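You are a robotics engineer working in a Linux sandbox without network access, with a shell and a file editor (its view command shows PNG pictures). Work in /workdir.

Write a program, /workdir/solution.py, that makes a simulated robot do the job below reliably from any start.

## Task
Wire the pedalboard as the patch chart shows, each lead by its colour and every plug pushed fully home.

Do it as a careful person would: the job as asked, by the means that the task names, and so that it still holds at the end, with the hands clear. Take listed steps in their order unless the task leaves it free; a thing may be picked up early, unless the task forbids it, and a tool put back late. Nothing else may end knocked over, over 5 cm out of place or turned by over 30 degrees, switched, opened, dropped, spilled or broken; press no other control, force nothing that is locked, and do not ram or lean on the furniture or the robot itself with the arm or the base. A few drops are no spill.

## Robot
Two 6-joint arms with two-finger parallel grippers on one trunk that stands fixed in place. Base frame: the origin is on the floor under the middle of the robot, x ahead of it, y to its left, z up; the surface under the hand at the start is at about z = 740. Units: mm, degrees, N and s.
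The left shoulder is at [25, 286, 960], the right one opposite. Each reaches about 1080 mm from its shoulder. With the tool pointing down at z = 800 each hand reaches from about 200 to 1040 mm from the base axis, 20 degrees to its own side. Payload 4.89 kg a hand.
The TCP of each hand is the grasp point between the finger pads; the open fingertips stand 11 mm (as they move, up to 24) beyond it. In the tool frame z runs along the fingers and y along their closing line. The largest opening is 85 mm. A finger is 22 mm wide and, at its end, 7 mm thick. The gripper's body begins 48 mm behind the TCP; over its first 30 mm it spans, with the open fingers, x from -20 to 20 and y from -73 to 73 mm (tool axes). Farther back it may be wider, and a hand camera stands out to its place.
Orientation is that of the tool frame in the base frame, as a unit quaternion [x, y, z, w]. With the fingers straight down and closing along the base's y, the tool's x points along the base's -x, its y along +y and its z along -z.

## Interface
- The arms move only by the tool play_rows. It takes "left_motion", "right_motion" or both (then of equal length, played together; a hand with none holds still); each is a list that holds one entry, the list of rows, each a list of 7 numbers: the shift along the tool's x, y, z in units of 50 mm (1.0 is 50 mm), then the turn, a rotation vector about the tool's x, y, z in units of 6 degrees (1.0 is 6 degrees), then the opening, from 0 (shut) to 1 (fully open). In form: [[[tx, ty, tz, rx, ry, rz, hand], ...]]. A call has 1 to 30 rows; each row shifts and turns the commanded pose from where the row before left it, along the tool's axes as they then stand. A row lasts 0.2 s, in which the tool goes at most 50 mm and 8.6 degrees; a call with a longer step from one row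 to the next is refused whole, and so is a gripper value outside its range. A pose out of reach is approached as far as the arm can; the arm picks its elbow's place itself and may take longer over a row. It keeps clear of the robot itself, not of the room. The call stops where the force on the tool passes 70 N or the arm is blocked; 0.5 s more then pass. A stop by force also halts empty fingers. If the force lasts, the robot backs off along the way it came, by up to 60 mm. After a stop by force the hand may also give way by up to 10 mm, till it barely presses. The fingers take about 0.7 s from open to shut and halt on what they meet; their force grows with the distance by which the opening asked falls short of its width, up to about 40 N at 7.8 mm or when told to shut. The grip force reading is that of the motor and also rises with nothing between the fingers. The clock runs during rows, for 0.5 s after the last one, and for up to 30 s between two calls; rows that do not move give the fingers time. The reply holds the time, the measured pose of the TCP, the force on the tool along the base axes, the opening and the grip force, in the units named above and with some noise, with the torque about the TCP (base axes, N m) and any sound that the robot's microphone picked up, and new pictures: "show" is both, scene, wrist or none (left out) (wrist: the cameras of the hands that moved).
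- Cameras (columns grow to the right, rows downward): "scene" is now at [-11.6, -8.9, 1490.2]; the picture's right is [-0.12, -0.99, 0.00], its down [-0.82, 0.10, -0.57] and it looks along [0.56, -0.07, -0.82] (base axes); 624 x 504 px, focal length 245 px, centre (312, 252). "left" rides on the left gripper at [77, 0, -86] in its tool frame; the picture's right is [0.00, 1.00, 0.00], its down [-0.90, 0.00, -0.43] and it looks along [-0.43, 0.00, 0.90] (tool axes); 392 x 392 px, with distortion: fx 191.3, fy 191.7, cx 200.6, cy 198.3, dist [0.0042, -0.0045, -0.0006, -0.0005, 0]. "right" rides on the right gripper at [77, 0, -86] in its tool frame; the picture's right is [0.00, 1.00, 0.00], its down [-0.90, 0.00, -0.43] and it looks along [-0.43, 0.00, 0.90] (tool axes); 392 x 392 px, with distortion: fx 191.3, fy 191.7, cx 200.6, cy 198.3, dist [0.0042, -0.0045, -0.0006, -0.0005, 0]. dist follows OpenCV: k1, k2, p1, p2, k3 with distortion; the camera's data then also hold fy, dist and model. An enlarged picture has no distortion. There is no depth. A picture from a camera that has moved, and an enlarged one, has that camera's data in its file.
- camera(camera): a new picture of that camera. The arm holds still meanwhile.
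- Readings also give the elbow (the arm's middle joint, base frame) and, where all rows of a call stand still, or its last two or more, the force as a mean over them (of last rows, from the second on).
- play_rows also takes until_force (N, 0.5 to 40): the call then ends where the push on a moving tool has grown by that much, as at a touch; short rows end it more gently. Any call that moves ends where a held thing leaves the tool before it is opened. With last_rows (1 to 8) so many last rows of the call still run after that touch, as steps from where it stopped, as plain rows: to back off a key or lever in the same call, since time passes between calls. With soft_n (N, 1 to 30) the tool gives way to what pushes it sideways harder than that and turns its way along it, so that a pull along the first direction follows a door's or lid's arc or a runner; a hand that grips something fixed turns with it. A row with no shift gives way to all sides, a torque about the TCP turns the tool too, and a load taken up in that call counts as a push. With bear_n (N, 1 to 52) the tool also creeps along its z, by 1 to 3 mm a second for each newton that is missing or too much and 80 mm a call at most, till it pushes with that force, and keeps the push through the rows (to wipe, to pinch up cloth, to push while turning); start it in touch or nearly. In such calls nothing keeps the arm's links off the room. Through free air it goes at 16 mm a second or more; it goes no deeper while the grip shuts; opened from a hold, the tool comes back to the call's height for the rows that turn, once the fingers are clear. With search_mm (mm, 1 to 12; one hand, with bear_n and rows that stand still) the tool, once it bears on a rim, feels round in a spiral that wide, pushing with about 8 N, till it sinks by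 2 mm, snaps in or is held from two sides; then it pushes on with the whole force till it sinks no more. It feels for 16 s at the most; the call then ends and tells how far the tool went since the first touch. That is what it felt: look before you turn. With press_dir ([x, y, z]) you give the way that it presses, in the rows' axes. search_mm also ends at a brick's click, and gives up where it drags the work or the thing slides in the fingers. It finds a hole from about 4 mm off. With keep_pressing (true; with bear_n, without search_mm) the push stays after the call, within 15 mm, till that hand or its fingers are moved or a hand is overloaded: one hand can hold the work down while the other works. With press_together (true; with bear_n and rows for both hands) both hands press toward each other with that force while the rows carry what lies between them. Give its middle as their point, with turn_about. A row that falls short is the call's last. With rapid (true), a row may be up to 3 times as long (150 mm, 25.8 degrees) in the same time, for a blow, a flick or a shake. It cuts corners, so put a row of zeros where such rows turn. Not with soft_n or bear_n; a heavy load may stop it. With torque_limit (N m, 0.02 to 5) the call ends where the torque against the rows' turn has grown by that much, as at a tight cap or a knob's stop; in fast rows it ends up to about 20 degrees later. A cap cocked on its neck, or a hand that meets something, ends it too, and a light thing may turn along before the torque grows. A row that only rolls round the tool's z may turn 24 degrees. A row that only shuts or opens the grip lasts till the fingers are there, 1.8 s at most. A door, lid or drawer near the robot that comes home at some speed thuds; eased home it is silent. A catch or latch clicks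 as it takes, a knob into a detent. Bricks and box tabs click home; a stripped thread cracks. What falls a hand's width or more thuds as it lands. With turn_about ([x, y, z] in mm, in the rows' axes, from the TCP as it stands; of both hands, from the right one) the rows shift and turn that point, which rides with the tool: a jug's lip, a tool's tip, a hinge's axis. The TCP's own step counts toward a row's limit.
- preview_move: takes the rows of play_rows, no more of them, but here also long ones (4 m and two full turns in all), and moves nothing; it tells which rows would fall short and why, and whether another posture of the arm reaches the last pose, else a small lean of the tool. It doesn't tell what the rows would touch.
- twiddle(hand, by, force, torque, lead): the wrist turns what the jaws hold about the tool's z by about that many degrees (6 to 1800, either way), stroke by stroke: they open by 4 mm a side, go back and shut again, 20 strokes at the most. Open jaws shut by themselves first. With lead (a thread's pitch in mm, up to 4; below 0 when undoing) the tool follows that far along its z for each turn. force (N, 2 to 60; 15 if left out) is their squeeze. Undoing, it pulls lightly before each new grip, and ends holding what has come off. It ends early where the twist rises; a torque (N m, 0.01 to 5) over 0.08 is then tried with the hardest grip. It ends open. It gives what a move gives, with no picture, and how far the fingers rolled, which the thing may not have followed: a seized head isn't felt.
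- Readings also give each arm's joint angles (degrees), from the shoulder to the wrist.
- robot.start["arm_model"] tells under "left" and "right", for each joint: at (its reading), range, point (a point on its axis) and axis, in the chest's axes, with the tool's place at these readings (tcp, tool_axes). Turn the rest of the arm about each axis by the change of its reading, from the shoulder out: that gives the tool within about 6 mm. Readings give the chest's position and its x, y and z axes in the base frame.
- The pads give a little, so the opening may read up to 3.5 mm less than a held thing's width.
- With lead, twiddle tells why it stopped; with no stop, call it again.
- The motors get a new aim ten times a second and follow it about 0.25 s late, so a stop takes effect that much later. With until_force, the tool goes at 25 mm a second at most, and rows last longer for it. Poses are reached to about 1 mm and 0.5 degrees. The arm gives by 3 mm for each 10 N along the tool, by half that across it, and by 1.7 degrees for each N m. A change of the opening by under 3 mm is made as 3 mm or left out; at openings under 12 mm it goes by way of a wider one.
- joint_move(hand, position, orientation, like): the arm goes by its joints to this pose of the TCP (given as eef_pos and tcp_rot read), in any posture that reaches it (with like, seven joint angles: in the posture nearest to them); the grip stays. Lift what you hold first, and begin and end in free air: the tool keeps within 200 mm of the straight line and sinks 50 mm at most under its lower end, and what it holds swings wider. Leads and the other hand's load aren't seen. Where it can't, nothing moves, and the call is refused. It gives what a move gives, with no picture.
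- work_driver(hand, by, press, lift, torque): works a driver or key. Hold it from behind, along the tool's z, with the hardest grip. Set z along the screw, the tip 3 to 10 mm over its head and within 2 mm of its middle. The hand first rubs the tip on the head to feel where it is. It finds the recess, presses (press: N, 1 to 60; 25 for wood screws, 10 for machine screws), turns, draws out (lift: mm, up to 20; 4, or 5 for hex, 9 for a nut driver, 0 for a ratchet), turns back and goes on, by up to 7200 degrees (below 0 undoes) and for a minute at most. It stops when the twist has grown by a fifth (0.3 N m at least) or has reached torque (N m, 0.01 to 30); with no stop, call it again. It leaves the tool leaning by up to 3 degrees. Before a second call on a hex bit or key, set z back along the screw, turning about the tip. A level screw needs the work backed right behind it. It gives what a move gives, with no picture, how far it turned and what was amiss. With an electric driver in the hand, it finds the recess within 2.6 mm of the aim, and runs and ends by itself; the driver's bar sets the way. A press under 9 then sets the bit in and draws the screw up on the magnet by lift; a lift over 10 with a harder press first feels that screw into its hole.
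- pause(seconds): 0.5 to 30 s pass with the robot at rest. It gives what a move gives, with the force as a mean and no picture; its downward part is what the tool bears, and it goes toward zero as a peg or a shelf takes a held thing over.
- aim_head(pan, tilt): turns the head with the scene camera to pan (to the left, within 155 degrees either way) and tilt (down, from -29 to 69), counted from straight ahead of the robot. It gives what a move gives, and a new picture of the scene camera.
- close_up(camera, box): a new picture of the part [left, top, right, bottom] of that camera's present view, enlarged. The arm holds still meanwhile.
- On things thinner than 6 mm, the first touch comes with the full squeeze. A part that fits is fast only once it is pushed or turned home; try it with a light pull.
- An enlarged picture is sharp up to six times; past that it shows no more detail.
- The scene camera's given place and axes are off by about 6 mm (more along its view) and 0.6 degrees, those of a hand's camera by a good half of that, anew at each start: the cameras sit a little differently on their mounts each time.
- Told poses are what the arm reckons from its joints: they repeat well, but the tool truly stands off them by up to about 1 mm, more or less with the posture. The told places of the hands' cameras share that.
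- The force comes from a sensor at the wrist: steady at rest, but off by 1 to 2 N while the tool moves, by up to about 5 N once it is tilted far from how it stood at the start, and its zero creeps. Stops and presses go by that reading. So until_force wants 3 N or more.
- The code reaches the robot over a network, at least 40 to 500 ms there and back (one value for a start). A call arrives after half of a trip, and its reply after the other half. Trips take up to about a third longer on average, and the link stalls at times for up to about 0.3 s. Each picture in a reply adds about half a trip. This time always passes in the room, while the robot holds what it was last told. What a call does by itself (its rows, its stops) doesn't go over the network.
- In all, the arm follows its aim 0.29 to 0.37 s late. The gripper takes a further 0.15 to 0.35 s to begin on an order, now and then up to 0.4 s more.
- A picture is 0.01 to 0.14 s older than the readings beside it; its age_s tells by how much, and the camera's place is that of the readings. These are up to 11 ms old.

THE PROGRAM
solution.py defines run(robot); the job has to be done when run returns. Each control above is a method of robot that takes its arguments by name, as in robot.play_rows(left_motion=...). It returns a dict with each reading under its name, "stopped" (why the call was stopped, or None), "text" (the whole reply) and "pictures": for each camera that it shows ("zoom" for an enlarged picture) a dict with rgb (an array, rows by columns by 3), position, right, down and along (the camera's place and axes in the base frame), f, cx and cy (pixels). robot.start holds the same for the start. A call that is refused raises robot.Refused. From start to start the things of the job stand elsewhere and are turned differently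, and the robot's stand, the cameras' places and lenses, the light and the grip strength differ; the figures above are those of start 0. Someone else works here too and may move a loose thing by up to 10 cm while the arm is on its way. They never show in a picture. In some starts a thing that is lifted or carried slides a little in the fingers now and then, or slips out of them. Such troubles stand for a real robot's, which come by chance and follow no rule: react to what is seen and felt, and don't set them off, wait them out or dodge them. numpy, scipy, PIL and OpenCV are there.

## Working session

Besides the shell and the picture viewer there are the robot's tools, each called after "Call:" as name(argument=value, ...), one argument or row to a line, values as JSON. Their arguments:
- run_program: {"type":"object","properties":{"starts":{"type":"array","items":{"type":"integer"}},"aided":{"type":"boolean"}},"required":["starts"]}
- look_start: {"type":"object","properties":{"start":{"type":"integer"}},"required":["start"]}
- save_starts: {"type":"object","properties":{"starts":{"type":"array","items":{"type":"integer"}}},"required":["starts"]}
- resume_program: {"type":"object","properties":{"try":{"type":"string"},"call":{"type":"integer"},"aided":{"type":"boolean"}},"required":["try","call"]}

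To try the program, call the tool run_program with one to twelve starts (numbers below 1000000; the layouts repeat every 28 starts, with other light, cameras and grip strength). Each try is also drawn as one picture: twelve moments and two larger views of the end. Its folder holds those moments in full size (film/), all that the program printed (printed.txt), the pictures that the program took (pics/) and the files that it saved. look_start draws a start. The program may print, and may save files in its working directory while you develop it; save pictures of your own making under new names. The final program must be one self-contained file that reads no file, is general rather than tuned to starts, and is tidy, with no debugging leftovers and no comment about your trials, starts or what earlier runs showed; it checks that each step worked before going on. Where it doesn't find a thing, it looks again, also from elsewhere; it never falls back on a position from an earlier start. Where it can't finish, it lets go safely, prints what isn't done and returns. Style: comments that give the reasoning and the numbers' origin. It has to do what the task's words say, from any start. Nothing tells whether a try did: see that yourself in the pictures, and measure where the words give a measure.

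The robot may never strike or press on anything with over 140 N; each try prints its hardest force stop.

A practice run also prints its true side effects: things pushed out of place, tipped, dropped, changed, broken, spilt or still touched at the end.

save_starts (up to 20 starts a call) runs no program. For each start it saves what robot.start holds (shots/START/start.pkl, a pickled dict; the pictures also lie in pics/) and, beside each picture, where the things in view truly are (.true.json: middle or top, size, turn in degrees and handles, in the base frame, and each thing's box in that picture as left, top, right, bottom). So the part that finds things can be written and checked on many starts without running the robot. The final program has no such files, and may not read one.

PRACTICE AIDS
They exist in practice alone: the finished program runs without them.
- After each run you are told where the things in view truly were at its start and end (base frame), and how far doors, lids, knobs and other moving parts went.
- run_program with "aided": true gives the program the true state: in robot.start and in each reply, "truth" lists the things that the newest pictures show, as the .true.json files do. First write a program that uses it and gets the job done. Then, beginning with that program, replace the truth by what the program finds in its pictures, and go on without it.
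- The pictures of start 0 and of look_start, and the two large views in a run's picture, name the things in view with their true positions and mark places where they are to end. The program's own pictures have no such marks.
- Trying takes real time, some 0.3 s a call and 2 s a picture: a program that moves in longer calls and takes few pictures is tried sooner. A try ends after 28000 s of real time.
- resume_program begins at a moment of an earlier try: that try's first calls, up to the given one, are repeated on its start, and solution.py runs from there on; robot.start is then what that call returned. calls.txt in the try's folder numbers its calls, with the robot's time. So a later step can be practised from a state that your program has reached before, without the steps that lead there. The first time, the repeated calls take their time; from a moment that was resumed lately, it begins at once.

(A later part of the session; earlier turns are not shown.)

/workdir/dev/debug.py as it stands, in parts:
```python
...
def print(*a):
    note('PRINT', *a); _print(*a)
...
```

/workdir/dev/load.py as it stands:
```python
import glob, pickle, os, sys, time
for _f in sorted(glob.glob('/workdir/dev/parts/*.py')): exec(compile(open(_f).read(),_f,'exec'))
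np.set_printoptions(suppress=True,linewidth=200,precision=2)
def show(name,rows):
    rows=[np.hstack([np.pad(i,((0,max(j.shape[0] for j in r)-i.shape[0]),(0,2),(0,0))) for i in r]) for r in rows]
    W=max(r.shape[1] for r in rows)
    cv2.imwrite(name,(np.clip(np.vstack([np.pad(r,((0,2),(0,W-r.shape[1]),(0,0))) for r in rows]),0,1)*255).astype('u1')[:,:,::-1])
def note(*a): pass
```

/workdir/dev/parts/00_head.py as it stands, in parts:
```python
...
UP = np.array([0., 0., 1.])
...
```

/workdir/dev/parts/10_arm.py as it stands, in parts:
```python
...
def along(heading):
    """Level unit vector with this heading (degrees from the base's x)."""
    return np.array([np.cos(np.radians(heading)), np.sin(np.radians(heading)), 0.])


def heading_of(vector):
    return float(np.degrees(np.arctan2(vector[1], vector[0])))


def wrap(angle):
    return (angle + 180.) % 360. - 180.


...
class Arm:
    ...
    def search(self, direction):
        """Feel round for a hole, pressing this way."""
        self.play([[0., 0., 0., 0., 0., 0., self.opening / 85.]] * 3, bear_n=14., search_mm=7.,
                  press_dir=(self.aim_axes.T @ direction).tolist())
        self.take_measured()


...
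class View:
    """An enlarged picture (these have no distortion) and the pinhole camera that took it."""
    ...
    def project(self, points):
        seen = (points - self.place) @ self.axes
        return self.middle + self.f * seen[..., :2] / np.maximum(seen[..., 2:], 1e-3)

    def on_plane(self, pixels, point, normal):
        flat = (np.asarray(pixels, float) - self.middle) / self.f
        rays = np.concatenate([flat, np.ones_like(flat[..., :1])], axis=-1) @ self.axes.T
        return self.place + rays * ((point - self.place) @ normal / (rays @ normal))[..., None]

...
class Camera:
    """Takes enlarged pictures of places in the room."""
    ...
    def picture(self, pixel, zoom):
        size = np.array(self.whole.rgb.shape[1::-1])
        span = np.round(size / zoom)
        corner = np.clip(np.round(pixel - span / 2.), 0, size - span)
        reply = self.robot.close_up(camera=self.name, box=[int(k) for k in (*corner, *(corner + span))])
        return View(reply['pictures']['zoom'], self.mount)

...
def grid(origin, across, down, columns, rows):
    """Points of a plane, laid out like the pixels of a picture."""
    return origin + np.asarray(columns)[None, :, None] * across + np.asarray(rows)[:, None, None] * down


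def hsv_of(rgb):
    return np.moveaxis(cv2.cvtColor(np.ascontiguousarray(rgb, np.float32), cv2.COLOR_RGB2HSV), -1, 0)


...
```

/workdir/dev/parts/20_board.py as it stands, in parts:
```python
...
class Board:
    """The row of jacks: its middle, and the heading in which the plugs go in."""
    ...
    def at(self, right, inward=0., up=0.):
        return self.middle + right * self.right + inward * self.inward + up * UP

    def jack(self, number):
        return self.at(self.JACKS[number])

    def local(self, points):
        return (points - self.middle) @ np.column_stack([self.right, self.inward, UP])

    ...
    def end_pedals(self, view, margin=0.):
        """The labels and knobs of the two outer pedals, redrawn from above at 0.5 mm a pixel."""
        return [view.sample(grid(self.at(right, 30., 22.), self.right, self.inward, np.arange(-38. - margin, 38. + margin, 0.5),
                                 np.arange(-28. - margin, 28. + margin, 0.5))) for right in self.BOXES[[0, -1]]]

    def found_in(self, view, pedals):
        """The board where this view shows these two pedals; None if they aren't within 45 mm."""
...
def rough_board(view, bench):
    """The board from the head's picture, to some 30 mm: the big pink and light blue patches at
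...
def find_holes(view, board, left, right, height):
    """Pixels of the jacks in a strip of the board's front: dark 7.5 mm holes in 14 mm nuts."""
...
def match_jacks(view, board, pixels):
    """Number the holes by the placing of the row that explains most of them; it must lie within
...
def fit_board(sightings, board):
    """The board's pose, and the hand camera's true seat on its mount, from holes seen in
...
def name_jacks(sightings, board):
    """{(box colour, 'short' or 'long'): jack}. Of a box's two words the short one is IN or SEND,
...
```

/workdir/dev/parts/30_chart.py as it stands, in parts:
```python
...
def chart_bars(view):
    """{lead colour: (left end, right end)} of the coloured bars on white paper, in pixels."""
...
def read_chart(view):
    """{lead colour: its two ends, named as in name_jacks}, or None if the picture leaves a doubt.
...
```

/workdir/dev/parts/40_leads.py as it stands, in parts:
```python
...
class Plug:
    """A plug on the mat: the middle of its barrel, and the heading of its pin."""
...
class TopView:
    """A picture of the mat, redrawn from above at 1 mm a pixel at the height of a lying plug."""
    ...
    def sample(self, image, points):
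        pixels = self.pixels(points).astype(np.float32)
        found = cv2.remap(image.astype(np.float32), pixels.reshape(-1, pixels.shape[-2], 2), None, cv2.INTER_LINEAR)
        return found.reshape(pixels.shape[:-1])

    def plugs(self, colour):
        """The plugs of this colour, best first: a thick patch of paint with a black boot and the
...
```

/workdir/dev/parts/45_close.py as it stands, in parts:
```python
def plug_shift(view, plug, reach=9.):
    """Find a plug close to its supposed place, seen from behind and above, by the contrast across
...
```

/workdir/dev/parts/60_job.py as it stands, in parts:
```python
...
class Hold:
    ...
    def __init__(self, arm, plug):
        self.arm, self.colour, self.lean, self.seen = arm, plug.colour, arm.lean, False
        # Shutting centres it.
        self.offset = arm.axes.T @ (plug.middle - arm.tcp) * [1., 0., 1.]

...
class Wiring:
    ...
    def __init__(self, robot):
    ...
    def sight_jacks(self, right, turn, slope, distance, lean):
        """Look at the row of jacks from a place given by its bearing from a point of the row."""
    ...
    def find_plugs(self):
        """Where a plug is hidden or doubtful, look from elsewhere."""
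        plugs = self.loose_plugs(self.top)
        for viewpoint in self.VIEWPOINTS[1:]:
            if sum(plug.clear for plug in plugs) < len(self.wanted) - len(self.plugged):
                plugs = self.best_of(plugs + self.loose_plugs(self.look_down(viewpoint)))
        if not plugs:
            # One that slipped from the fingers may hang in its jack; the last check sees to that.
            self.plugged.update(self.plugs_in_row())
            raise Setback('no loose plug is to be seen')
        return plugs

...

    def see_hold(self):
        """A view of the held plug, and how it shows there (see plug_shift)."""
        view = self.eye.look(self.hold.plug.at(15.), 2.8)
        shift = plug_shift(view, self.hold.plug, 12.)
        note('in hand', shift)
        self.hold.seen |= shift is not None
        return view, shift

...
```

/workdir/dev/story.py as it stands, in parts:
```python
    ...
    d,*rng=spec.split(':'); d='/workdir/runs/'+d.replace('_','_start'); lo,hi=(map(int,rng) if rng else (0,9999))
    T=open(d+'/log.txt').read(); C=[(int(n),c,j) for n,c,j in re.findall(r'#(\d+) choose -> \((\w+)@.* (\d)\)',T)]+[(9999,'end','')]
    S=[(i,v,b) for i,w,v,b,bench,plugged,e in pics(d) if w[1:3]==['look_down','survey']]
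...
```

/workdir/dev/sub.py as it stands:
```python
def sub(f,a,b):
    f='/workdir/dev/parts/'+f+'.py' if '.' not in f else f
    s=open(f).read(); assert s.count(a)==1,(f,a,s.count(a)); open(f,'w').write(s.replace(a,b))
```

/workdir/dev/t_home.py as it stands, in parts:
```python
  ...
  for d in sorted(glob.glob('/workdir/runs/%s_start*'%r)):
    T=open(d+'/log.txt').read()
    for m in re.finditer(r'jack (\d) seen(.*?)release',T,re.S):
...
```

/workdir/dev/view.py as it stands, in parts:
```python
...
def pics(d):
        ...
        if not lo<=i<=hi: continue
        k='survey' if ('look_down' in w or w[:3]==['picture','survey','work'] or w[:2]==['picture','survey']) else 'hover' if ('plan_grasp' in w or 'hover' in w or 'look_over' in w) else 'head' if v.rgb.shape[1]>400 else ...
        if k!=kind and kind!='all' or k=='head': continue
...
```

```bash
cd /workdir/dev; cat > e3.py <<'E'
from sub import sub
sub('00_head', """LEAD_HUES = {'red': 2., 'orange': 24., 'yellow': 50., 'blue': 221.}
""", """LEAD_HUES = {'red': 2., 'orange': 24., 'yellow': 50., 'blue': 221.}
# Red, green and blue of the bench's mat, as an untinted camera shows them.
MAT_COLOUR = np.array([0.76, 1., 0.83])
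""")
sub('10_arm', """    def __init__(self, picture, mount=np.zeros(6)):
        self.rgb = picture['rgb'].astype(np.float32) / 255.
""", """    def __init__(self, picture, mount=np.zeros(6), gain=1.):
        self.rgb = np.minimum(picture['rgb'] * gain / 255., 1.).astype(np.float32)
""")
sub('10_arm', """        self.mount = np.zeros(6)
        self.whole = View(robot.start['pictures'][name])
""", """        self.mount, self.gain = np.zeros(6), 1.
        self.whole = View(robot.start['pictures'][name])
""")
sub('10_arm', """        return View(reply['pictures']['zoom'], self.mount)
""", """        return View(reply['pictures']['zoom'], self.mount, self.gain)
""")
sub('10_arm', """        return self.picture(self.whole.project(point), zoom)

""", """        return self.picture(self.whole.project(point), zoom)

    def balance(self, bench):
        \"\"\"Lamps and cameras tint the pictures by up to 12 % a channel. The mat shows how: it is
        the largest green thing on the bench before the robot.\"\"\"
        points = grid(np.array([1000., 250., bench]), along(-90.), along(180.), *[np.arange(0., 600., 5.)] * 2)
        rgb = self.picture(self.whole.middle, 1.).sample(points)
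        mat = rgb[greenish(rgb)]
        if len(mat) > 1000:
            colour = np.median(mat, axis=0)
            self.gain *= MAT_COLOUR * colour[1] / colour

""")
sub('10_arm', """def blobs(mask, least):""", """def greenish(rgb):
    hue, saturation, _ = hsv_of(rgb)
    return (hue > 85.) & (hue < 185.) & (saturation > 0.1) & (saturation < 0.5)


def blobs(mask, least):""")
sub('40_leads', """        hue, saturation, value = hsv_of(self.rgb)
        # The mat is green. Its brightness, smoothed over 40 mm, is the measure for light and dark.
        green = self.seen & (hue > 85.) & (hue < 185.) & (saturation > 0.1) & (saturation < 0.5)
""", """        # The mat's brightness, smoothed over 40 mm, is the measure for light and dark.
        green, value = self.seen & greenish(self.rgb), self.rgb.max(axis=2)
""")
sub('60_job', """            board = rough_board(self.head.picture""", """            self.head.balance(self.bench)
            board = rough_board(self.head.picture""")
sub('60_job', """            sightings = [self.sight_jacks(right, 0., 45.""", """            self.eye.balance(self.bench)
            sightings = [self.sight_jacks(right, 0., 45.""")
E
python e3.py; cat > t_bal.py <<'E'
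exec(open("load.py").read())
O=pickle.load(open('open.pkl','rb')); rng=np.random.default_rng(int(sys.argv[2])); amp=float(sys.argv[1])
def raw(z,cast):
    z=dict(z); z['rgb']=np.clip(cv2.imdecode(z['rgb'],1)*cast,0,255); return z
def gain_of(z):
    c=Camera.__new__(Camera); c.gain=1.; c.whole=View(z); c.picture=lambda *a:View(z); c.balance(740.); return c.gain
def hs(c): return hsv_of(np.median(c.reshape(-1,3),axis=0)[None,None])[:,0,0]
rows=[]; ref=None
for s,r in sorted(O.items()):
    ch,ce=(1+amp*rng.choice([-1,1],3)*[1,0,1] for _ in range(2)); bad=[]
    gh=gain_of(raw(r['rough'][0][0],ch)); ge=gain_of(raw((r['survey'] or r['sight'])[0][0],ce))
    rb=rough_board(View(raw(r['rough'][0][0],ch),gain=gh),740.)
    S=[]
    for z,st,_ in r['sight']:
        v=View(raw(z,ce),gain=ge); b=Board(*st[:2]); b2,h=match_jacks(v,b,find_holes(v,b,-290.,290.,45.)); S.append((v,h))
    b,mount,miss=fit_board(S,b2); names=name_jacks(S,b)
    if rb is None or np.abs(b.local(rb.middle)[0])>40: bad.append('rough')
    if not names: bad.append('names')
    if not r['survey']: print(s,bad,gh,ge); continue
    for z,_,_ in r['chart']:
        cv_=View(raw(z,ch),gain=gh); c=read_chart(cv_)
        w=c and names and {int(names[e]):k for k,es in c.items() for e in es}
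        ref=ref or w
        if w!=ref: bad.append('chart')
    z,st,tr=r['survey'][0]; b=Board(*st[:2]); v=View(raw(z,ce),st[2],ge); top=TopView(v,b,b.at(0,-120),420,260,740.)
    low=9
    for c in top.paint:
        P=top.plugs(c)[:2]
        for t in tr:
            if t['name']==c+' patch plug':
                m=[p for p in P if np.linalg.norm((p.middle-t['centre'])[:2])<5]
                if not m: bad.append(c)
                else: low=min(low,m[0].score)
    v0=S[0][0]; fr=lambda o:v0.sample(grid(b.at(o),b.right,UP,np.arange(-8,8,.5),np.arange(-10,5,.5)))
    px=np.vstack([v.sample(grid(np.array(t['centre']),b.right,b.inward,np.arange(-2,3.),np.arange(-2,3.))).reshape(-1,3) for t in tr if t['name']=='white patch plug'])
    a,c=chart_bars(cv_)['red']; m=((a+c)/2).astype(int); pp=np.percentile(cv_.rgb[m[1]+5:m[1]+12,m[0]-15:m[0]+15].reshape(-1,3),70,axis=0)
    rows.append([s,hs(fr(-95))[1],hs(fr(-190))[0],hs(px)[1],pp[0]/pp[1],pp[2]/pp[1],low])
    if bad: print(s,bad)
R=np.array(rows)
for n,c in zip('s greyS pinkH whiteS papR papB low'.split(),R.T): print(n.ljust(7),np.percentile(c,[0,5,50,95,100]),'sd %.3f'%c.std())
E
(timeout 550 python t_bal.py 0 0 > b0.txt 2>&1 & timeout 550 python t_bal.py 0.08 1 > b1.txt 2>&1; wait); cat b0.txt b1.txt
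```

```text
1 ['red', 'red', 'orange', 'orange', 'yellow', 'yellow', 'blue', 'blue', 'white', 'white']
2 ['red', 'red', 'orange', 'orange', 'yellow', 'yellow', 'blue', 'blue', 'white', 'white']
4 ['red', 'red', 'orange', 'orange', 'yellow', 'yellow', 'blue', 'blue', 'white', 'white']
5 ['red', 'red', 'orange', 'orange', 'yellow', 'yellow', 'blue', 'blue', 'white', 'white']
7 ['chart', 'red', 'red', 'orange', 'orange', 'yellow', 'yellow', 'blue', 'blue', 'white', 'white']
8 ['red', 'red', 'orange', 'orange', 'yellow', 'yellow', 'blue', 'blue', 'white', 'white']
10 ['red', 'red', 'orange', 'orange', 'yellow', 'yellow', 'blue', 'blue', 'white', 'white']
11 ['red', 'red', 'orange', 'orange', 'yellow', 'yellow', 'blue', 'blue', 'white', 'white']
12 ['red', 'red', 'orange', 'orange', 'yellow', 'yellow', 'blue', 'blue', 'white', 'white']
13 ['red', 'red', 'orange', 'orange', 'yellow', 'yellow', 'blue', 'blue', 'white', 'white']
14 ['red', 'red', 'orange', 'orange', 'yellow', 'yellow', 'blue', 'blue', 'white', 'white']
17 ['red', 'red', 'orange', 'orange', 'yellow', 'yellow', 'blue', 'blue', 'white', 'white']
18 ['red', 'red', 'orange', 'orange', 'yellow', 'yellow', 'blue', 'blue', 'white', 'white']
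19 ['red', 'red', 'orange', 'orange', 'yellow', 'yellow', 'blue', 'blue', 'white', 'white']
20 ['red', 'red', 'orange', 'orange', 'yellow', 'yellow', 'blue', 'blue', 'white', 'white']
21 ['red', 'red', 'orange', 'orange', 'yellow', 'yellow', 'blue', 'blue', 'white', 'white']
22 ['red', 'red', 'orange', 'orange', 'yellow', 'yellow', 'blue', 'blue', 'white', 'white']
23 ['red', 'red', 'orange', 'orange', 'yellow', 'yellow', 'blue', 'blue', 'white', 'white']
24 ['red', 'red', 'orange', 'orange', 'yellow', 'yellow', 'blue', 'blue', 'white', 'white']
25 ['red', 'red', 'orange', 'orange', 'yellow', 'yellow', 'blue', 'blue', 'white', 'white']
60 ['red', 'red', 'orange', 'orange', 'yellow', 'yellow', 'blue', 'blue', 'white', 'white']
61 ['red', 'red', 'orange', 'orange', 'yellow', 'yellow', 'blue', 'blue', 'white', 'white']
65 ['red', 'red', 'orange', 'orange', 'yellow', 'yellow', 'blue', 'blue', 'white', 'white']
68 ['red', 'red', 'orange', 'orange', 'yellow', 'yellow', 'blue', 'blue', 'white', 'white']
71 ['red', 'red', 'orange', 'orange', 'yellow', 'yellow', 'blue', 'blue', 'white', 'white']
74 ['red', 'red', 'orange', 'orange', 'yellow', 'yellow', 'blue', 'blue', 'white', 'white']
75 ['red', 'red', 'orange', 'orange', 'yellow', 'yellow', 'blue', 'blue', 'white', 'white']
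76 ['red', 'red', 'orange', 'orange', 'yellow', 'yellow', 'blue', 'blue', 'white', 'white']
78 ['red', 'red', 'orange', 'orange', 'yellow', 'yellow', 'blue', 'blue', 'white', 'white']
80 ['red', 'red', 'orange', 'orange', 'yellow', 'yellow', 'blue', 'blue', 'white', 'white']
82 ['red', 'red', 'orange', 'orange', 'yellow', 'yellow', 'blue', 'blue', 'white', 'white']
83 ['red', 'red', 'orange', 'orange', 'yellow', 'yellow', 'blue', 'blue', 'white', 'white']
84 [] [1.07 1.   0.94] [1.17 1.   0.91]
87 ['red', 'red', 'orange', 'orange', 'yellow', 'yellow', 'blue', 'blue', 'white', 'white']
93 ['red', 'red', 'orange', 'orange', 'yellow', 'yellow', 'blue', 'blue', 'white', 'white']
96 ['red', 'red', 'orange', 'orange', 'yellow', 'yellow', 'blue', 'blue', 'white', 'white']
98 ['red', 'red', 'orange', 'orange', 'yellow', 'yellow', 'blue', 'blue', 'white', 'white']
99 ['red', 'red', 'orange', 'orange', 'yellow', 'yellow', 'blue', 'blue', 'white', 'white']
102 ['red', 'red', 'orange', 'orange', 'yellow', 'yellow', 'blue', 'blue', 'white', 'white']
105 ['red', 'red', 'orange', 'orange', 'yellow', 'yellow', 'blue', 'blue', 'white', 'white']
106 ['red', 'red', 'orange', 'orange', 'yellow', 'yellow', 'blue', 'blue', 'white', 'white']
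107 ['red', 'red', 'orange', 'orange', 'yellow', 'yellow', 'blue', 'blue', 'white', 'white']
109 ['red', 'red', 'orange', 'orange', 'yellow', 'yellow', 'blue', 'blue', 'white', 'white']
110 ['red', 'red', 'orange', 'orange', 'yellow', 'yellow', 'blue', 'blue', 'white', 'white']
s       [  1.    4.1  61.  106.9 110. ] sd 38.323
greyS   [0.07 0.07 0.09 0.11 0.12] sd 0.014
pinkH   [336.84 338.34 339.58 340.86 341.09] sd 0.783
whiteS  [0.01 0.02 0.03 0.05 0.07] sd 0.011
papR    [1.   1.01 1.02 1.04 1.04] sd 0.010
papB    [0.96 0.96 0.97 0.98 0.99] sd 0.007
low     [9. 9. 9. 9. 9.] sd 0.000
1 ['red', 'red', 'orange', 'orange', 'yellow', 'yellow', 'blue', 'blue', 'white', 'white']
2 ['red', 'red', 'orange', 'orange', 'yellow', 'yellow', 'blue', 'blue', 'white', 'white']
4 ['red', 'red', 'orange', 'orange', 'yellow', 'yellow', 'blue', 'blue', 'white', 'white']
5 ['red', 'red', 'orange', 'orange', 'yellow', 'yellow', 'blue', 'blue', 'white', 'white']
7 ['chart', 'chart', 'red', 'red', 'orange', 'orange', 'yellow', 'yellow', 'blue', 'blue', 'white', 'white']
8 ['red', 'red', 'orange', 'orange', 'yellow', 'yellow', 'blue', 'blue', 'white', 'white']
10 ['red', 'red', 'orange', 'orange', 'yellow', 'yellow', 'blue', 'blue', 'white', 'white']
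11 ['red', 'red', 'orange', 'orange', 'yellow', 'yellow', 'blue', 'blue', 'white', 'white']
12 ['red', 'red', 'orange', 'orange', 'yellow', 'yellow', 'blue', 'blue', 'white', 'white']
13 ['red', 'red', 'orange', 'orange', 'yellow', 'yellow', 'blue', 'blue', 'white', 'white']
14 ['red', 'red', 'orange', 'orange', 'yellow', 'yellow', 'blue', 'blue', 'white', 'white']
17 ['red', 'red', 'orange', 'orange', 'yellow', 'yellow', 'blue', 'blue', 'white', 'white']
18 ['red', 'red', 'orange', 'orange', 'yellow', 'yellow', 'blue', 'blue', 'white', 'white']
19 ['red', 'red', 'orange', 'orange', 'yellow', 'yellow', 'blue', 'blue', 'white', 'white']
20 ['red', 'red', 'orange', 'orange', 'yellow', 'yellow', 'blue', 'blue', 'white', 'white']
21 ['red', 'red', 'orange', 'orange', 'yellow', 'yellow', 'blue', 'blue', 'white', 'white']
22 ['red', 'red', 'orange', 'orange', 'yellow', 'yellow', 'blue', 'blue', 'white', 'white']
23 ['red', 'red', 'orange', 'orange', 'yellow', 'yellow', 'blue', 'blue', 'white', 'white']
24 ['red', 'red', 'orange', 'orange', 'yellow', 'yellow', 'blue', 'blue', 'white', 'white']
25 ['red', 'red', 'orange', 'orange', 'yellow', 'yellow', 'blue', 'blue', 'white', 'white']
60 ['red', 'red', 'orange', 'orange', 'yellow', 'yellow', 'blue', 'blue', 'white', 'white']
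61 ['red', 'red', 'orange', 'orange', 'yellow', 'yellow', 'blue', 'blue', 'white', 'white']
65 ['red', 'red', 'orange', 'orange', 'yellow', 'yellow', 'blue', 'blue', 'white', 'white']
68 ['red', 'red', 'orange', 'orange', 'yellow', 'yellow', 'blue', 'blue', 'white', 'white']
71 ['red', 'red', 'orange', 'orange', 'yellow', 'yellow', 'blue', 'blue', 'white', 'white']
74 ['red', 'red', 'orange', 'orange', 'yellow', 'yellow', 'blue', 'blue', 'white', 'white']
75 ['red', 'red', 'orange', 'orange', 'yellow', 'yellow', 'blue', 'blue', 'white', 'white']
76 ['red', 'red', 'orange', 'orange', 'yellow', 'yellow', 'blue', 'blue', 'white', 'white']
78 ['red', 'red', 'orange', 'orange', 'yellow', 'yellow', 'blue', 'blue', 'white', 'white']
80 ['red', 'red', 'orange', 'orange', 'yellow', 'yellow', 'blue', 'blue', 'white', 'white']
82 ['red', 'red', 'orange', 'orange', 'yellow', 'yellow', 'blue', 'blue', 'white', 'white']
83 ['red', 'red', 'orange', 'orange', 'yellow', 'yellow', 'blue', 'blue', 'white', 'white']
84 [] [0.99 1.   1.03] [1.09 1.   0.99]
87 ['red', 'red', 'orange', 'orange', 'yellow', 'yellow', 'blue', 'blue', 'white', 'white']
93 ['red', 'red', 'orange', 'orange', 'yellow', 'yellow', 'blue', 'blue', 'white', 'white']
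96 ['red', 'red', 'orange', 'orange', 'yellow', 'yellow', 'blue', 'blue', 'white', 'white']
98 ['red', 'red', 'orange', 'orange', 'yellow', 'yellow', 'blue', 'blue', 'white', 'white']
99 ['red', 'red', 'orange', 'orange', 'yellow', 'yellow', 'blue', 'blue', 'white', 'white']
102 ['red', 'red', 'orange', 'orange', 'yellow', 'yellow', 'blue', 'blue', 'white', 'white']
105 ['red', 'red', 'orange', 'orange', 'yellow', 'yellow', 'blue', 'blue', 'white', 'white']
106 ['red', 'red', 'orange', 'orange', 'yellow', 'yellow', 'blue', 'blue', 'white', 'white']
107 ['red', 'red', 'orange', 'orange', 'yellow', 'yellow', 'blue', 'blue', 'white', 'white']
109 ['red', 'red', 'orange', 'orange', 'yellow', 'yellow', 'blue', 'blue', 'white', 'white']
110 ['red', 'red', 'orange', 'orange', 'yellow', 'yellow', 'blue', 'blue', 'white', 'white']
s       [  1.    4.1  61.  106.9 110. ] sd 38.323
greyS   [0.07 0.07 0.09 0.12 0.12] sd 0.014
pinkH   [337.12 338.17 339.63 340.91 341.21] sd 0.820
whiteS  [0.02 0.02 0.04 0.08 0.08] sd 0.016
papR    [0.95 1.   1.02 1.04 1.04] sd 0.015
papB    [0.93 0.96 0.97 0.98 0.98] sd 0.009
low     [9. 9. 9. 9. 9.] sd 0.000
```

```bash
cd /workdir/dev; cat > t.py <<'E'
exec(open("t_bal.py").read().split("rows=[]")[0].replace("int(sys.argv[2])","0").replace("float(sys.argv[1])","0"))
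r=O[1]; z,st,tr=r['survey'][0]; b=Board(*st[:2]); v=View(raw(z,1.),st[2],gain_of(raw(z,1.))); top=TopView(v,b,b.at(0,-120),420,260,740.)
print([(p.middle,p.score) for p in top.plugs('red')],[t['centre'] for t in tr if t['name']=='red patch plug'],top.mat.mean(),top.bench.mean(),top.paint['red'].sum(), v.rgb.dtype, v.rgb.flags['C_CONTIGUOUS'])
r=O[7]; gh=gain_of(raw(r['rough'][0][0],1.)); ims=[]
for z,_,_ in r['chart']:
    v=View(raw(z,1.),gain=gh); print(read_chart(v), chart_bars(v), read_chart(View(raw(z,1.)))); ims.append(v.rgb)
show('t.png',[ims])
E
timeout 100 python t.py
```

```text
[(array([623.78, -47.34, 747.  ]), np.float32(1.2038571)), (array([588.58, -15.21, 747.  ]), np.float32(1.1754701))] [[594.0, -8.0, 747.0], [630.0, -40.0, 747.0]] 0.5071497252747252 0.5271130952380952 2760 float32 True
None {'red': (array([258.98, 181.47]), array([357.24, 146.53])), 'orange': (array([-15.46,  24.97]), array([154.22,   5.1 ])), 'yellow': (array([278.13, 228.73]), array([374.67, 191.31])), 'blue': (array([296.9 , 274.93]), array([391.27, 235.41]))} {'red': [('grey', 'short'), ('green', 'short')], 'yellow': [('green', 'long'), ('brown', 'short')], 'blue': [('brown', 'long'), ('blue', 'short')], 'white': [('blue', 'long'), ('pink', 'short')], 'orange': [('grey', 'long'), ('pink', 'long')]}
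{'red': [('grey', 'short'), ('green', 'short')], 'yellow': [('green', 'long'), ('brown', 'short')], 'blue': [('brown', 'long'), ('blue', 'short')], 'white': [('blue', 'long'), ('pink', 'short')], 'orange': [('grey', 'long'), ('pink', 'long')]} {'red': (array([268.23, 195.58]), array([346.22, 167.89])), 'orange': (array([327.17, 341.2 ]), array([398.39, 306.88])), 'yellow': (array([283.4 , 233.29]), array([360.45, 203.47])), 'blue': (array([298.55, 270.06]), array([373.58, 238.67]))} {'red': [('grey', 'short'), ('green', 'short')], 'yellow': [('green', 'long'), ('brown', 'short')], 'blue': [('brown', 'long'), ('blue', 'short')], 'white': [('blue', 'long'), ('pink', 'short')], 'orange': [('grey', 'long'), ('pink', 'long')]}
```

View /workdir/dev/t.png

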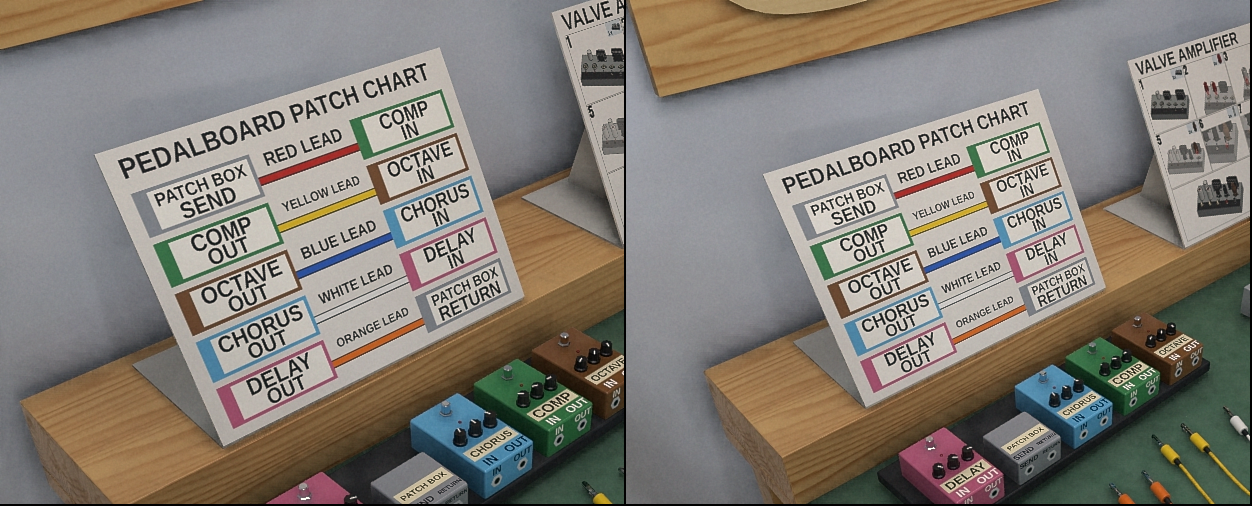

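```bash
cd /workdir/dev; cat > e4.py <<'E'
from sub import sub
sub('30_chart', """            middle = blob.mean(axis=0)
""", """            # The picture's edge can cut a strip of that shape from the woodwork.
            if blob.min() == 0 or (blob.max(axis=0) == [width - 1, height - 1]).any():
                continue
            middle = blob.mean(axis=0)
""")
E
python e4.py; sed -i "s/(p.middle-t\['centre'\])/(p.at(9.)-t['centre'])/" t_bal.py; (timeout 550 python t_bal.py 0 0 > b0.txt 2>&1 & timeout 550 python t_bal.py 0.08 1 > b1.txt 2>&1; wait); cat b0.txt b1.txt | cut -c1-150
```

```text
84 [] [1.07 1.   0.94] [1.17 1.   0.91]
s       [  1.    4.1  61.  106.9 110. ] sd 38.323
greyS   [0.07 0.07 0.09 0.11 0.12] sd 0.014
pinkH   [336.84 338.34 339.58 340.86 341.09] sd 0.783
whiteS  [0.01 0.02 0.03 0.05 0.07] sd 0.011
papR    [1.   1.01 1.02 1.04 1.04] sd 0.010
papB    [0.96 0.96 0.97 0.98 0.99] sd 0.007
low     [0.77 0.82 0.92 1.03 1.07] sd 0.068
84 [] [0.99 1.   1.03] [1.09 1.   0.99]
s       [  1.    4.1  61.  106.9 110. ] sd 38.323
greyS   [0.07 0.07 0.09 0.12 0.12] sd 0.014
pinkH   [337.12 338.17 339.63 340.91 341.21] sd 0.820
whiteS  [0.02 0.02 0.04 0.08 0.08] sd 0.016
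papR    [0.95 1.   1.02 1.04 1.04] sd 0.015
papB    [0.93 0.96 0.97 0.98 0.98] sd 0.009
low     [0.78 0.81 0.92 1.03 1.07] sd 0.068
```

```bash
cd /workdir/dev; cat > t.py <<'E'
exec(open("load.py").read())
O=pickle.load(open('open.pkl','rb')); rows=[]
for s,r in sorted(O.items()):
    row=[s]
    for k in ('sight','chart'):
        if not r[k]: row+=[np.nan]*4; continue
        im=cv2.imdecode(r[k][0][0]['rgb'],1).astype('f4')/255; g=im.mean(2)
        ref=np.median(im[greenish(im)][:,1]) if k=='sight' else np.percentile(g,90)
        hp=g-cv2.GaussianBlur(g,(0,0),1.5); noise=np.median(np.abs(hp))*1.48
        sharp=np.percentile(np.abs(cv2.Sobel(g,-1,1,0)),99.5)/np.percentile(np.abs(cv2.Sobel(cv2.GaussianBlur(g,(0,0),2),-1,1,0)),99.5)
        row+=[ref,noise*255,sharp,(im.max(2)>.99).mean()*100]
    rows.append(row)
R=np.array(rows)
for n,c in zip('s mat noise sharp clip paper noise sharp clip'.split(),R.T): print(n.ljust(7),np.nanpercentile(c,[0,5,50,95,100]),'sd %.3f'%np.nanstd(c),int(R[np.nanargmin(c),0]),int(R[np.nanargmax(c),0]))
E
timeout 200 python t.py; cat t_hand.py | head -30; ls -la H.pkl V.pkl
```

```text
s       [  1.     4.15  63.   106.85 110.  ] sd 38.173 1 110
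mat     [0.28 0.3  0.36 0.46 0.5 ] sd 0.055 10 20
noise   [1.18 1.31 1.89 3.07 3.18] sd 0.578 7 17
sharp   [2.14 2.3  3.1  3.78 3.94] sd 0.471 24 74
clip    [0.   0.   0.05 3.57 8.35] sd 1.588 4 20
paper   [0.68 0.73 0.82 0.95 0.97] sd 0.072 13 11
noise   [1.33 1.63 2.77 3.83 4.14] sd 0.747 13 24
sharp   [3.6  3.81 4.33 5.11 5.22] sd 0.395 82 22
clip    [0.   0.   0.18 5.37 9.59] sd 2.147 98 11
exec(open("view.py").read().split("if __name__")[0])
from scipy.spatial.transform import Rotation as Ro
out=[]
for d in sys.argv[1:]:
    d='/workdir/runs/'+d.replace('_','_start'); print(d)
    for i,w,v,b,bench,plugged,e in pics(d):
        if 'survey' in w or 'plan_grasp' in w or 'look_closely' in w or v.rgb.shape[1]>400: continue
        r=e['reply']; tcp=np.array(r['right_eef_pos']); R=Ro.from_quat(r['right_tcp_rot']).as_matrix(); hd=heading_of(R[:,1])-90
        tips=tcp+24.7*R[:,2]; lean=np.degrees(np.arctan2(R[:,2]@along(hd),-R[2,2]))
        tr=min([t for t in r['truth'] if 'plug' in t['name']],key=lambda t:np.linalg.norm(t['centre']-tips),default=None)
        if tr is None: print(i,'none'); continue
        p=Plug(tr['name'].split()[0],np.array(tr['centre'])-9*along(hd),hd); true=p.middle.copy()
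        if tips[2]<760: up=bench+7-tips[2]
        p.middle=tips+2*along(hd)+up*UP
        s=plug_shift(v,p)
        print(i,p.colour,'lean %.0f'%lean,'tilt',tr['tilt'],'true',np.array([(true-p.middle)@x for x in (along(hd),along(hd+90),UP)]).round(1),'seen',None if s is None else (s.round(1),round(s[1]-s[0],1)))
-rw-r--r-- 1 agent agent 339426262 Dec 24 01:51 H.pkl
-rw-r--r-- 1 agent agent   4620026 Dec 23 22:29 V.pkl
```

```bash
cd /workdir/dev; cat > t_deg.py <<'E'
# t_deg.py MAT BLUR NOISE : perception on degraded pictures
exec(open("view.py").read().split("if __name__")[0])
import re
level,blur,noise=map(float,sys.argv[1:4]); rng=np.random.default_rng(0)
def deg(rgb,k):
    x=rgb*k
    if blur: x=cv2.GaussianBlur(np.minimum(x,1),(0,0),blur)
    return np.clip(x+rng.normal(0,noise/255,x.shape[:2])[...,None]+rng.normal(0,noise/510,x.shape),0,1).astype('f4')
import copy
def D(v,k): u=copy.copy(v); u.rgb=deg(v.rgb,k); return u
dh=[];dc=[];lost=dict(hand=0,hole=0,row=0,reg=0,plug=0,names=0,chart=0,rough=0); n=dict.fromkeys(lost,0); dr=[]
W={2:'red',6:'red',7:'yellow',8:'yellow',9:'blue',4:'blue',5:'white',0:'white',1:'orange',3:'orange'}
O=pickle.load(open('open.pkl','rb'))
for s in sys.argv[4:]:
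    d='/workdir/runs/'+s.replace('_','_start'); P=list(pics(d)); T=open(d+'/log.txt').read()
    C=[(int(a),c,int(j)) for a,c,j in re.findall(r'#(\d+) choose -> \((\w+)@.* (\d)\)',T)]
    S=[p for p in P if 'sight_jacks' in p[1]][:5]; im=S[0][2].rgb; k=level/np.median(im[greenish(im)][:,1])
    SS=[]
    for i,w,v,b,*_ in S:
        u=D(v,k); b2,h=match_jacks(u,b,find_holes(u,b,-290.,290.,45.)); SS.append((u,h))
    b,mount,miss=fit_board(SS,b2); n['names']+=1; lost['names']+=not name_jacks(SS,b) or miss>.6
    r=O[int(s.split('_')[1])]
    def H(z):
        z=dict(z); z['rgb']=cv2.imdecode(z['rgb'],1); return View(z)
    kh=level/.36*.82/np.percentile(H(r['chart'][0][0]).rgb.mean(2),90)
    for z,_,_ in r['chart']: n['chart']+=1; lost['chart']+=read_chart(D(H(z),kh))!=read_chart(H(z))
    n['rough']+=1; lost['rough']+=rough_board(D(H(r['rough'][0][0]),kh),740.) is None
    ped=None; box=0
    for i,w,v,b,bench,plugged,e in P:
        if w[1:3]==['look_down','survey']:
            u=D(v,k); ped=ped or b.end_pedals(u); n['reg']+=1; lost['reg']+=b.found_in(u,ped) is None
            if len(plugged) in(0,4,6):
                t0,t1=(TopView(x,b,b.at(0,-120),420,260,bench) for x in(v,u))
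                for c in set(W[j] for j in W if j not in plugged):
                    Q=t1.plugs(c)[:2]
                    for p in t0.plugs(c)[:2]:
                        if p.clear: n['plug']+=1; lost['plug']+=not any(np.linalg.norm(q.middle-p.middle)<4 for q in Q)
        elif 'see_hold' in w and 'line_up' in w:
            r_=e['reply']; tcp=np.array(r_['right_eef_pos']); R=Rotation.from_quat(r_['right_tcp_rot']).as_matrix(); hd=heading_of(R[:,1])-90
            _,c,j=[x for x in C if x[0]<=i][-1]
            p=Plug(c,np.r_[b.jack(j)[:2],bench+44]-54*b.inward,hd); u=D(v,k)
            s0,s1=plug_shift(v,p,12.),plug_shift(u,p,12.)
            if s0 is not None:
                n['hand']+=1
                if s1 is None: lost['hand']+=1; print(s,i,c)
                else: dh.append(s1-s0)
            near=Board(np.r_[b.jack(j)[:2],bench+44],b.heading); h0,h1=([x.on_plane(q,near.middle,UP) for q in find_holes(x,near,-14.,14.,12.)] for x in(v,u))
            if h0:
                n['hole']+=1
                if not h1: lost['hole']+=1
                else: dc.append(min(np.linalg.norm(q-h0[0]) for q in h1))
        elif 'plugs_in_row' in w:
            u=D(v,k)
            for j in(2*box,2*box+1):
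                p=Plug(W[j],np.r_[b.jack(j)[:2],bench+44]-23*b.inward,b.heading); s0,s1=plug_shift(v,p,16.),plug_shift(u,p,16.); n['row']+=1
                if s1 is None: lost['row']+=1; print(s,'row',j)
                elif s0 is not None: dr.append(s1[0]-s0[0])
            box=(box+1)%5
print(sys.argv[1:4],{k:'%d/%d'%(lost[k],n[k]) for k in n}); print(' hand',np.percentile(np.abs(dh),[50,95,100],axis=0).T.tolist().__repr__()[:0],np.percentile(np.abs(dh),[50,95,100],axis=0).T.round(1).ravel(),'hole',np.percentile(dc,[50,100]),'row',np.percentile(dr,[0,5,50,95,100]))
E
S="020_106 020_102 020_96 020_93 020_99 020_110 020_109 020_107 020_98 020_105 020_87"; nproc
(timeout 560 python t_deg.py 0.21 0 2.5 $S > b0.txt 2>&1 & timeout 560 python t_deg.py 0.62 0 0 $S > b1.txt 2>&1 & timeout 560 python t_deg.py 0.30 0.9 3 $S > b2.txt 2>&1; wait); cat b0.txt b1.txt b2.txt | cut -c1-250
```

```text
2
['0.21', '0', '2.5'] {'hand': '0/121', 'hole': '0/120', 'row': '0/110', 'reg': '0/151', 'plug': '2/353', 'names': '0/11', 'chart': '0/22', 'rough': '0/11'}
 hand  [0.  0.  0.1 0.  0.  0.  0.  0.1 0.1] hole [0.01 0.03] row [-0.05 -0.02  0.01  0.06  0.11]
020_106 row 3
020_96 row 3
['0.62', '0', '0'] {'hand': '0/121', 'hole': '0/120', 'row': '2/110', 'reg': '0/151', 'plug': '12/353', 'names': '0/11', 'chart': '20/22', 'rough': '0/11'}
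 hand  [0.  0.1 0.1 0.  0.  0.  0.  0.1 0.2] hole [0.   0.04] row [-0.1  -0.04 -0.01 -0.   -0.  ]
['0.30', '0.9', '3'] {'hand': '0/121', 'hole': '0/120', 'row': '0/110', 'reg': '0/151', 'plug': '4/353', 'names': '0/11', 'chart': '0/22', 'rough': '0/11'}
 hand  [0.  0.1 0.2 0.  0.  0.1 0.1 0.1 0.1] hole [0.01 0.03] row [-0.13 -0.1  -0.05  0.05  0.13]
```

```bash
cd /workdir/dev; cat > t_ch3.py <<'E'
exec(open("load.py").read())
O=pickle.load(open('open.pkl','rb'))
def raw(z,k=1.):
    z=dict(z); z['rgb']=np.clip(cv2.imdecode(z['rgb'],1)*k,0,255); return z
def gain_of(z):
    c=Camera.__new__(Camera); c.gain=1.; c.whole=View(z); c.picture=lambda *a:View(z); c.balance(740.); return c.gain
lv={}
for s,r in O.items():
    im=View(raw(r['rough'][0][0])); p=im.sample(grid(np.array([1000., 250., 740]), along(-90.), along(180.), *[np.arange(0., 600., 5.)] * 2)); lv[s]=np.median(p[greenish(p)][:,1])
print(np.percentile(list(lv.values()),[0,5,25,50,75,95,100]), np.std(np.log(list(lv.values()))))
ref=read_chart(View(raw(O[1]['chart'][0][0]))); ims=[]
for level in map(float,sys.argv[1:]):
    bad=wrong=n=0
    for s,r in O.items():
        k=level/lv[s]; g=gain_of(raw(r['rough'][0][0],k))
        for z,_,_ in r['chart']:
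            v=View(raw(z,k),gain=g); c=read_chart(v); n+=1
            if c is None:
                bad+=1
                if len(ims)<3: ims.append(v.rgb); print(s,level,list(chart_bars(v)))
            elif c!=ref: wrong+=1
    print(level,bad,wrong,n)
if ims: show('t.png',[ims])
E
timeout 500 python t_ch3.py 0.4 0.45 0.5 0.55
```

```text
[0.29 0.31 0.36 0.39 0.43 0.48 0.51] 0.1298651
0.4 0 0 86
0.45 0 0 86
18 0.5 ['red', 'orange', 'blue']
18 0.5 ['red', 'orange', 'blue']
5 0.5 ['red', 'orange', 'blue']
0.5 6 0 86
0.55 20 0 86
```

View /workdir/dev/t.png

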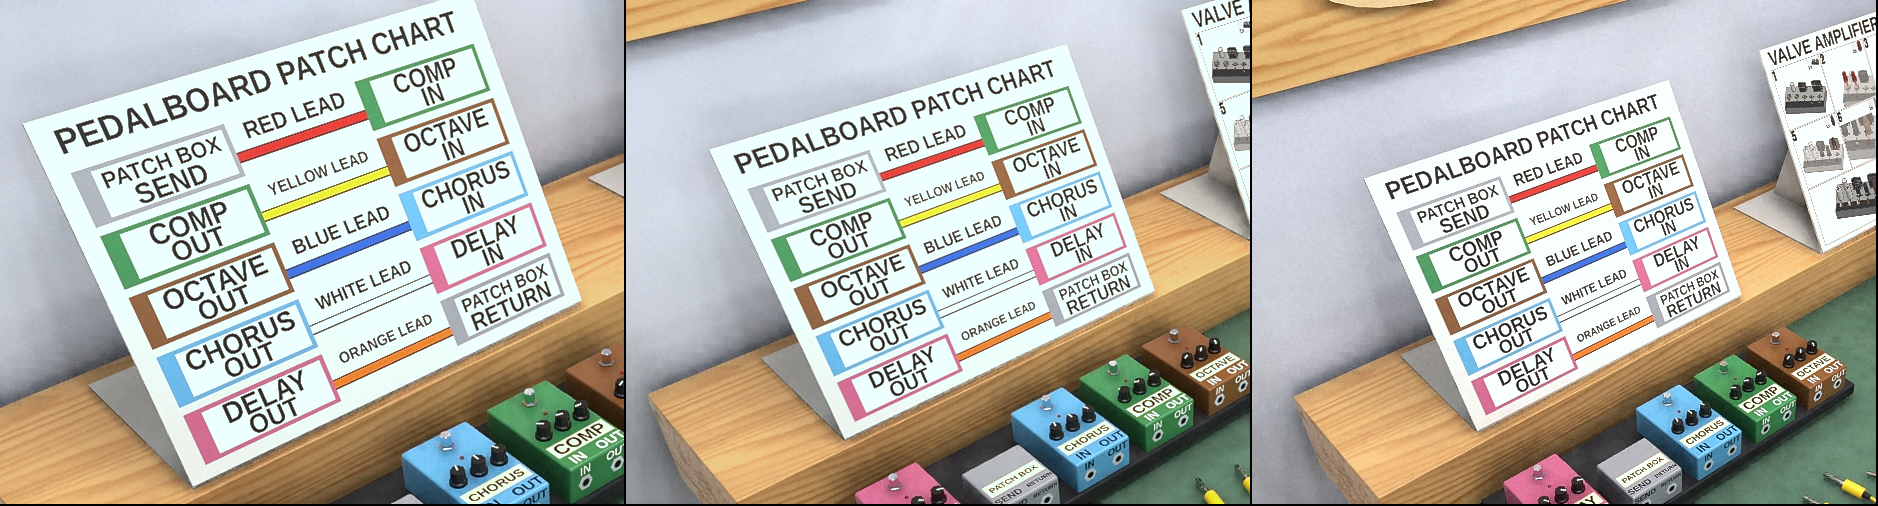

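```bash
cd /workdir/dev; cat > e5.py <<'E'
from sub import sub
sub('10_arm', """        self.rgb = np.minimum(picture['rgb'] * gain / 255., 1.).astype(np.float32)
""", """        # An overexposed channel stays at its top, whatever its gain.
        self.rgb = np.clip(picture['rgb'] * gain / 255., picture['rgb'] > 250, 1.).astype(np.float32)
""")
sub('30_chart', """        for blob in blobs((abs(wrap(hue - wanted)) < 11.) & (saturation > 0.42), 40):
""", """        # In a bright picture red is overexposed first, which raises the warm hues.
        for blob in blobs((abs(wrap(hue - wanted - 2.)) < 12.) & (saturation > 0.42), 40):
""")
E
python e5.py; timeout 500 python t_ch3.py 0.22 0.4 0.5 0.55 0.6 0.65
```

```text
[0.29 0.31 0.36 0.39 0.43 0.48 0.51] 0.12987034
0.22 0 0 86
0.4 0 0 86
0.5 0 0 86
0.55 0 0 86
13 0.6 ['red', 'yellow', 'blue']
23 0.6 ['red', 'orange', 'yellow', 'blue']
23 0.6 ['red', 'yellow', 'blue']
0.6 4 0 86
0.65 23 0 86
```

```bash
cd /workdir/dev; cat > t_moved.py <<'E'
exec(open("load.py").read())
import re
for r in sys.argv[1:]:
  for d in sorted(glob.glob('/workdir/runs/%s_start*'%r)):
    L=pickle.load(open(d+'/log.pkl','rb')); last={}; held=None
    for i,e in enumerate(L,1):
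        w=' '.join(x.split(':')[0] for x in e['where'])
        if e['name']=='play_rows' and re.search(r'take|press_again|feel_bench|let_go|rise',w): last={k:v for k,v in last.items() if 'patch' not in k or 'chart' in k}
        if e['name']=='play_rows' and re.search('carry|line_up|push|enter|drag',w): last={k:v for k,v in last.items() if 'patch' not in k or 'chart' in k}
        tr=e['reply'].get('truth')
        if not tr or e['name']!='close_up': continue
        now={}
        for t in tr: now.setdefault(t['name'],[]).append(np.array(t['centre']))
        for k,v in now.items():
            if k in last and len(v)==1==len(last[k]) and (('lead' in k) or k in('pedalboard','patch chart')) and np.linalg.norm(v[0]-last[k][0])>15: print(d[-12:],i,w[:50],k,last[k][0],v[0])
        last.update(now)
    T=open(d+'/log.txt').read()
    for m in re.finditer(r'#(\d+) in hand \[(.*?)\]\n(?:.*\n){1,4}?.*#\d+ in hand \[(.*?)\]',T):
        a=np.array(m[3].split(),float)
        if abs(a[0])>3.5: print(d[-12:],m[1],'slide?',m[2],'|',m[3])
    for l in T.split('\n'):
        if 'leaves' in l or 'left the' in l or 'thud' in l or 'slip' in l: print(d[-12:],l[:200])
E
timeout 580 python t_moved.py 014 016 017 020 | cut -c1-200
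```

```text
/014_start12 179 slide? -4.5  0.9  2.3 |  3.6  1.3 -0.6
/014_start18 177 picture look_down survey step work pedalboard [855. 152. 780.] [848. 137. 780.]
/014_start22 126 picture look_down survey step work pedalboard [822. -30. 780.] [791. -68. 780.]
/016_start20  316.9 #162     go:131<shift:145<rise:905 [ 56.3 -65.1  42. ] F [-0.  -0.1  0.3] gap 0.0 stopped in row 2 (right hand): the held thing left the tool; the comma
/017_start71 138 slide? -6.8 -2.9  5.  | 5.7 2.1 0.2
/017_start74 104 picture find_board_roughly survey step work red patch lead [571.  27. 743.] [399. -16.  46.]
/017_start74 104 picture find_board_roughly survey step work yellow patch lead [819.   2. 873.] [605. -72.  17.]
/017_start74 104 picture find_board_roughly survey step work blue patch lead [480. 133. 743.] [432. 148. 743.]
/017_start74 104 picture find_board_roughly survey step work white patch lead [ 897. -234.  743.] [ 786. -345.  672.]
/017_start74 104 picture find_board_roughly survey step work orange patch lead [724.  89. 906.] [504.   4.  12.]
/017_start74 106 picture find_board_roughly survey step work white patch lead [ 786. -345.  672.] [ 808. -358.  664.]
/017_start74  233.9 #102     go:131<travel:872<park:877 [  94.1 -668.8  297.4] F [-0.2 -0.1  0.1] gap 25.2 heard: thud, thud, thud, thud
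/017_start80 133 slide? -6.2 -3.4  5.1 | 4.3 3.2 0.1
020_start102  327.6 #132     go:131<shift:145<lower:931 [-110.4 -121.4   57.3] F [ 0.1  0.1 -0.5] gap 2.7 heard: thud stopped in row 1 (right hand): the force on the tool changed by as muc
/020_start99 145 slide? -6.3 -1.7  4.  | 3.9 1.4 0.2
```

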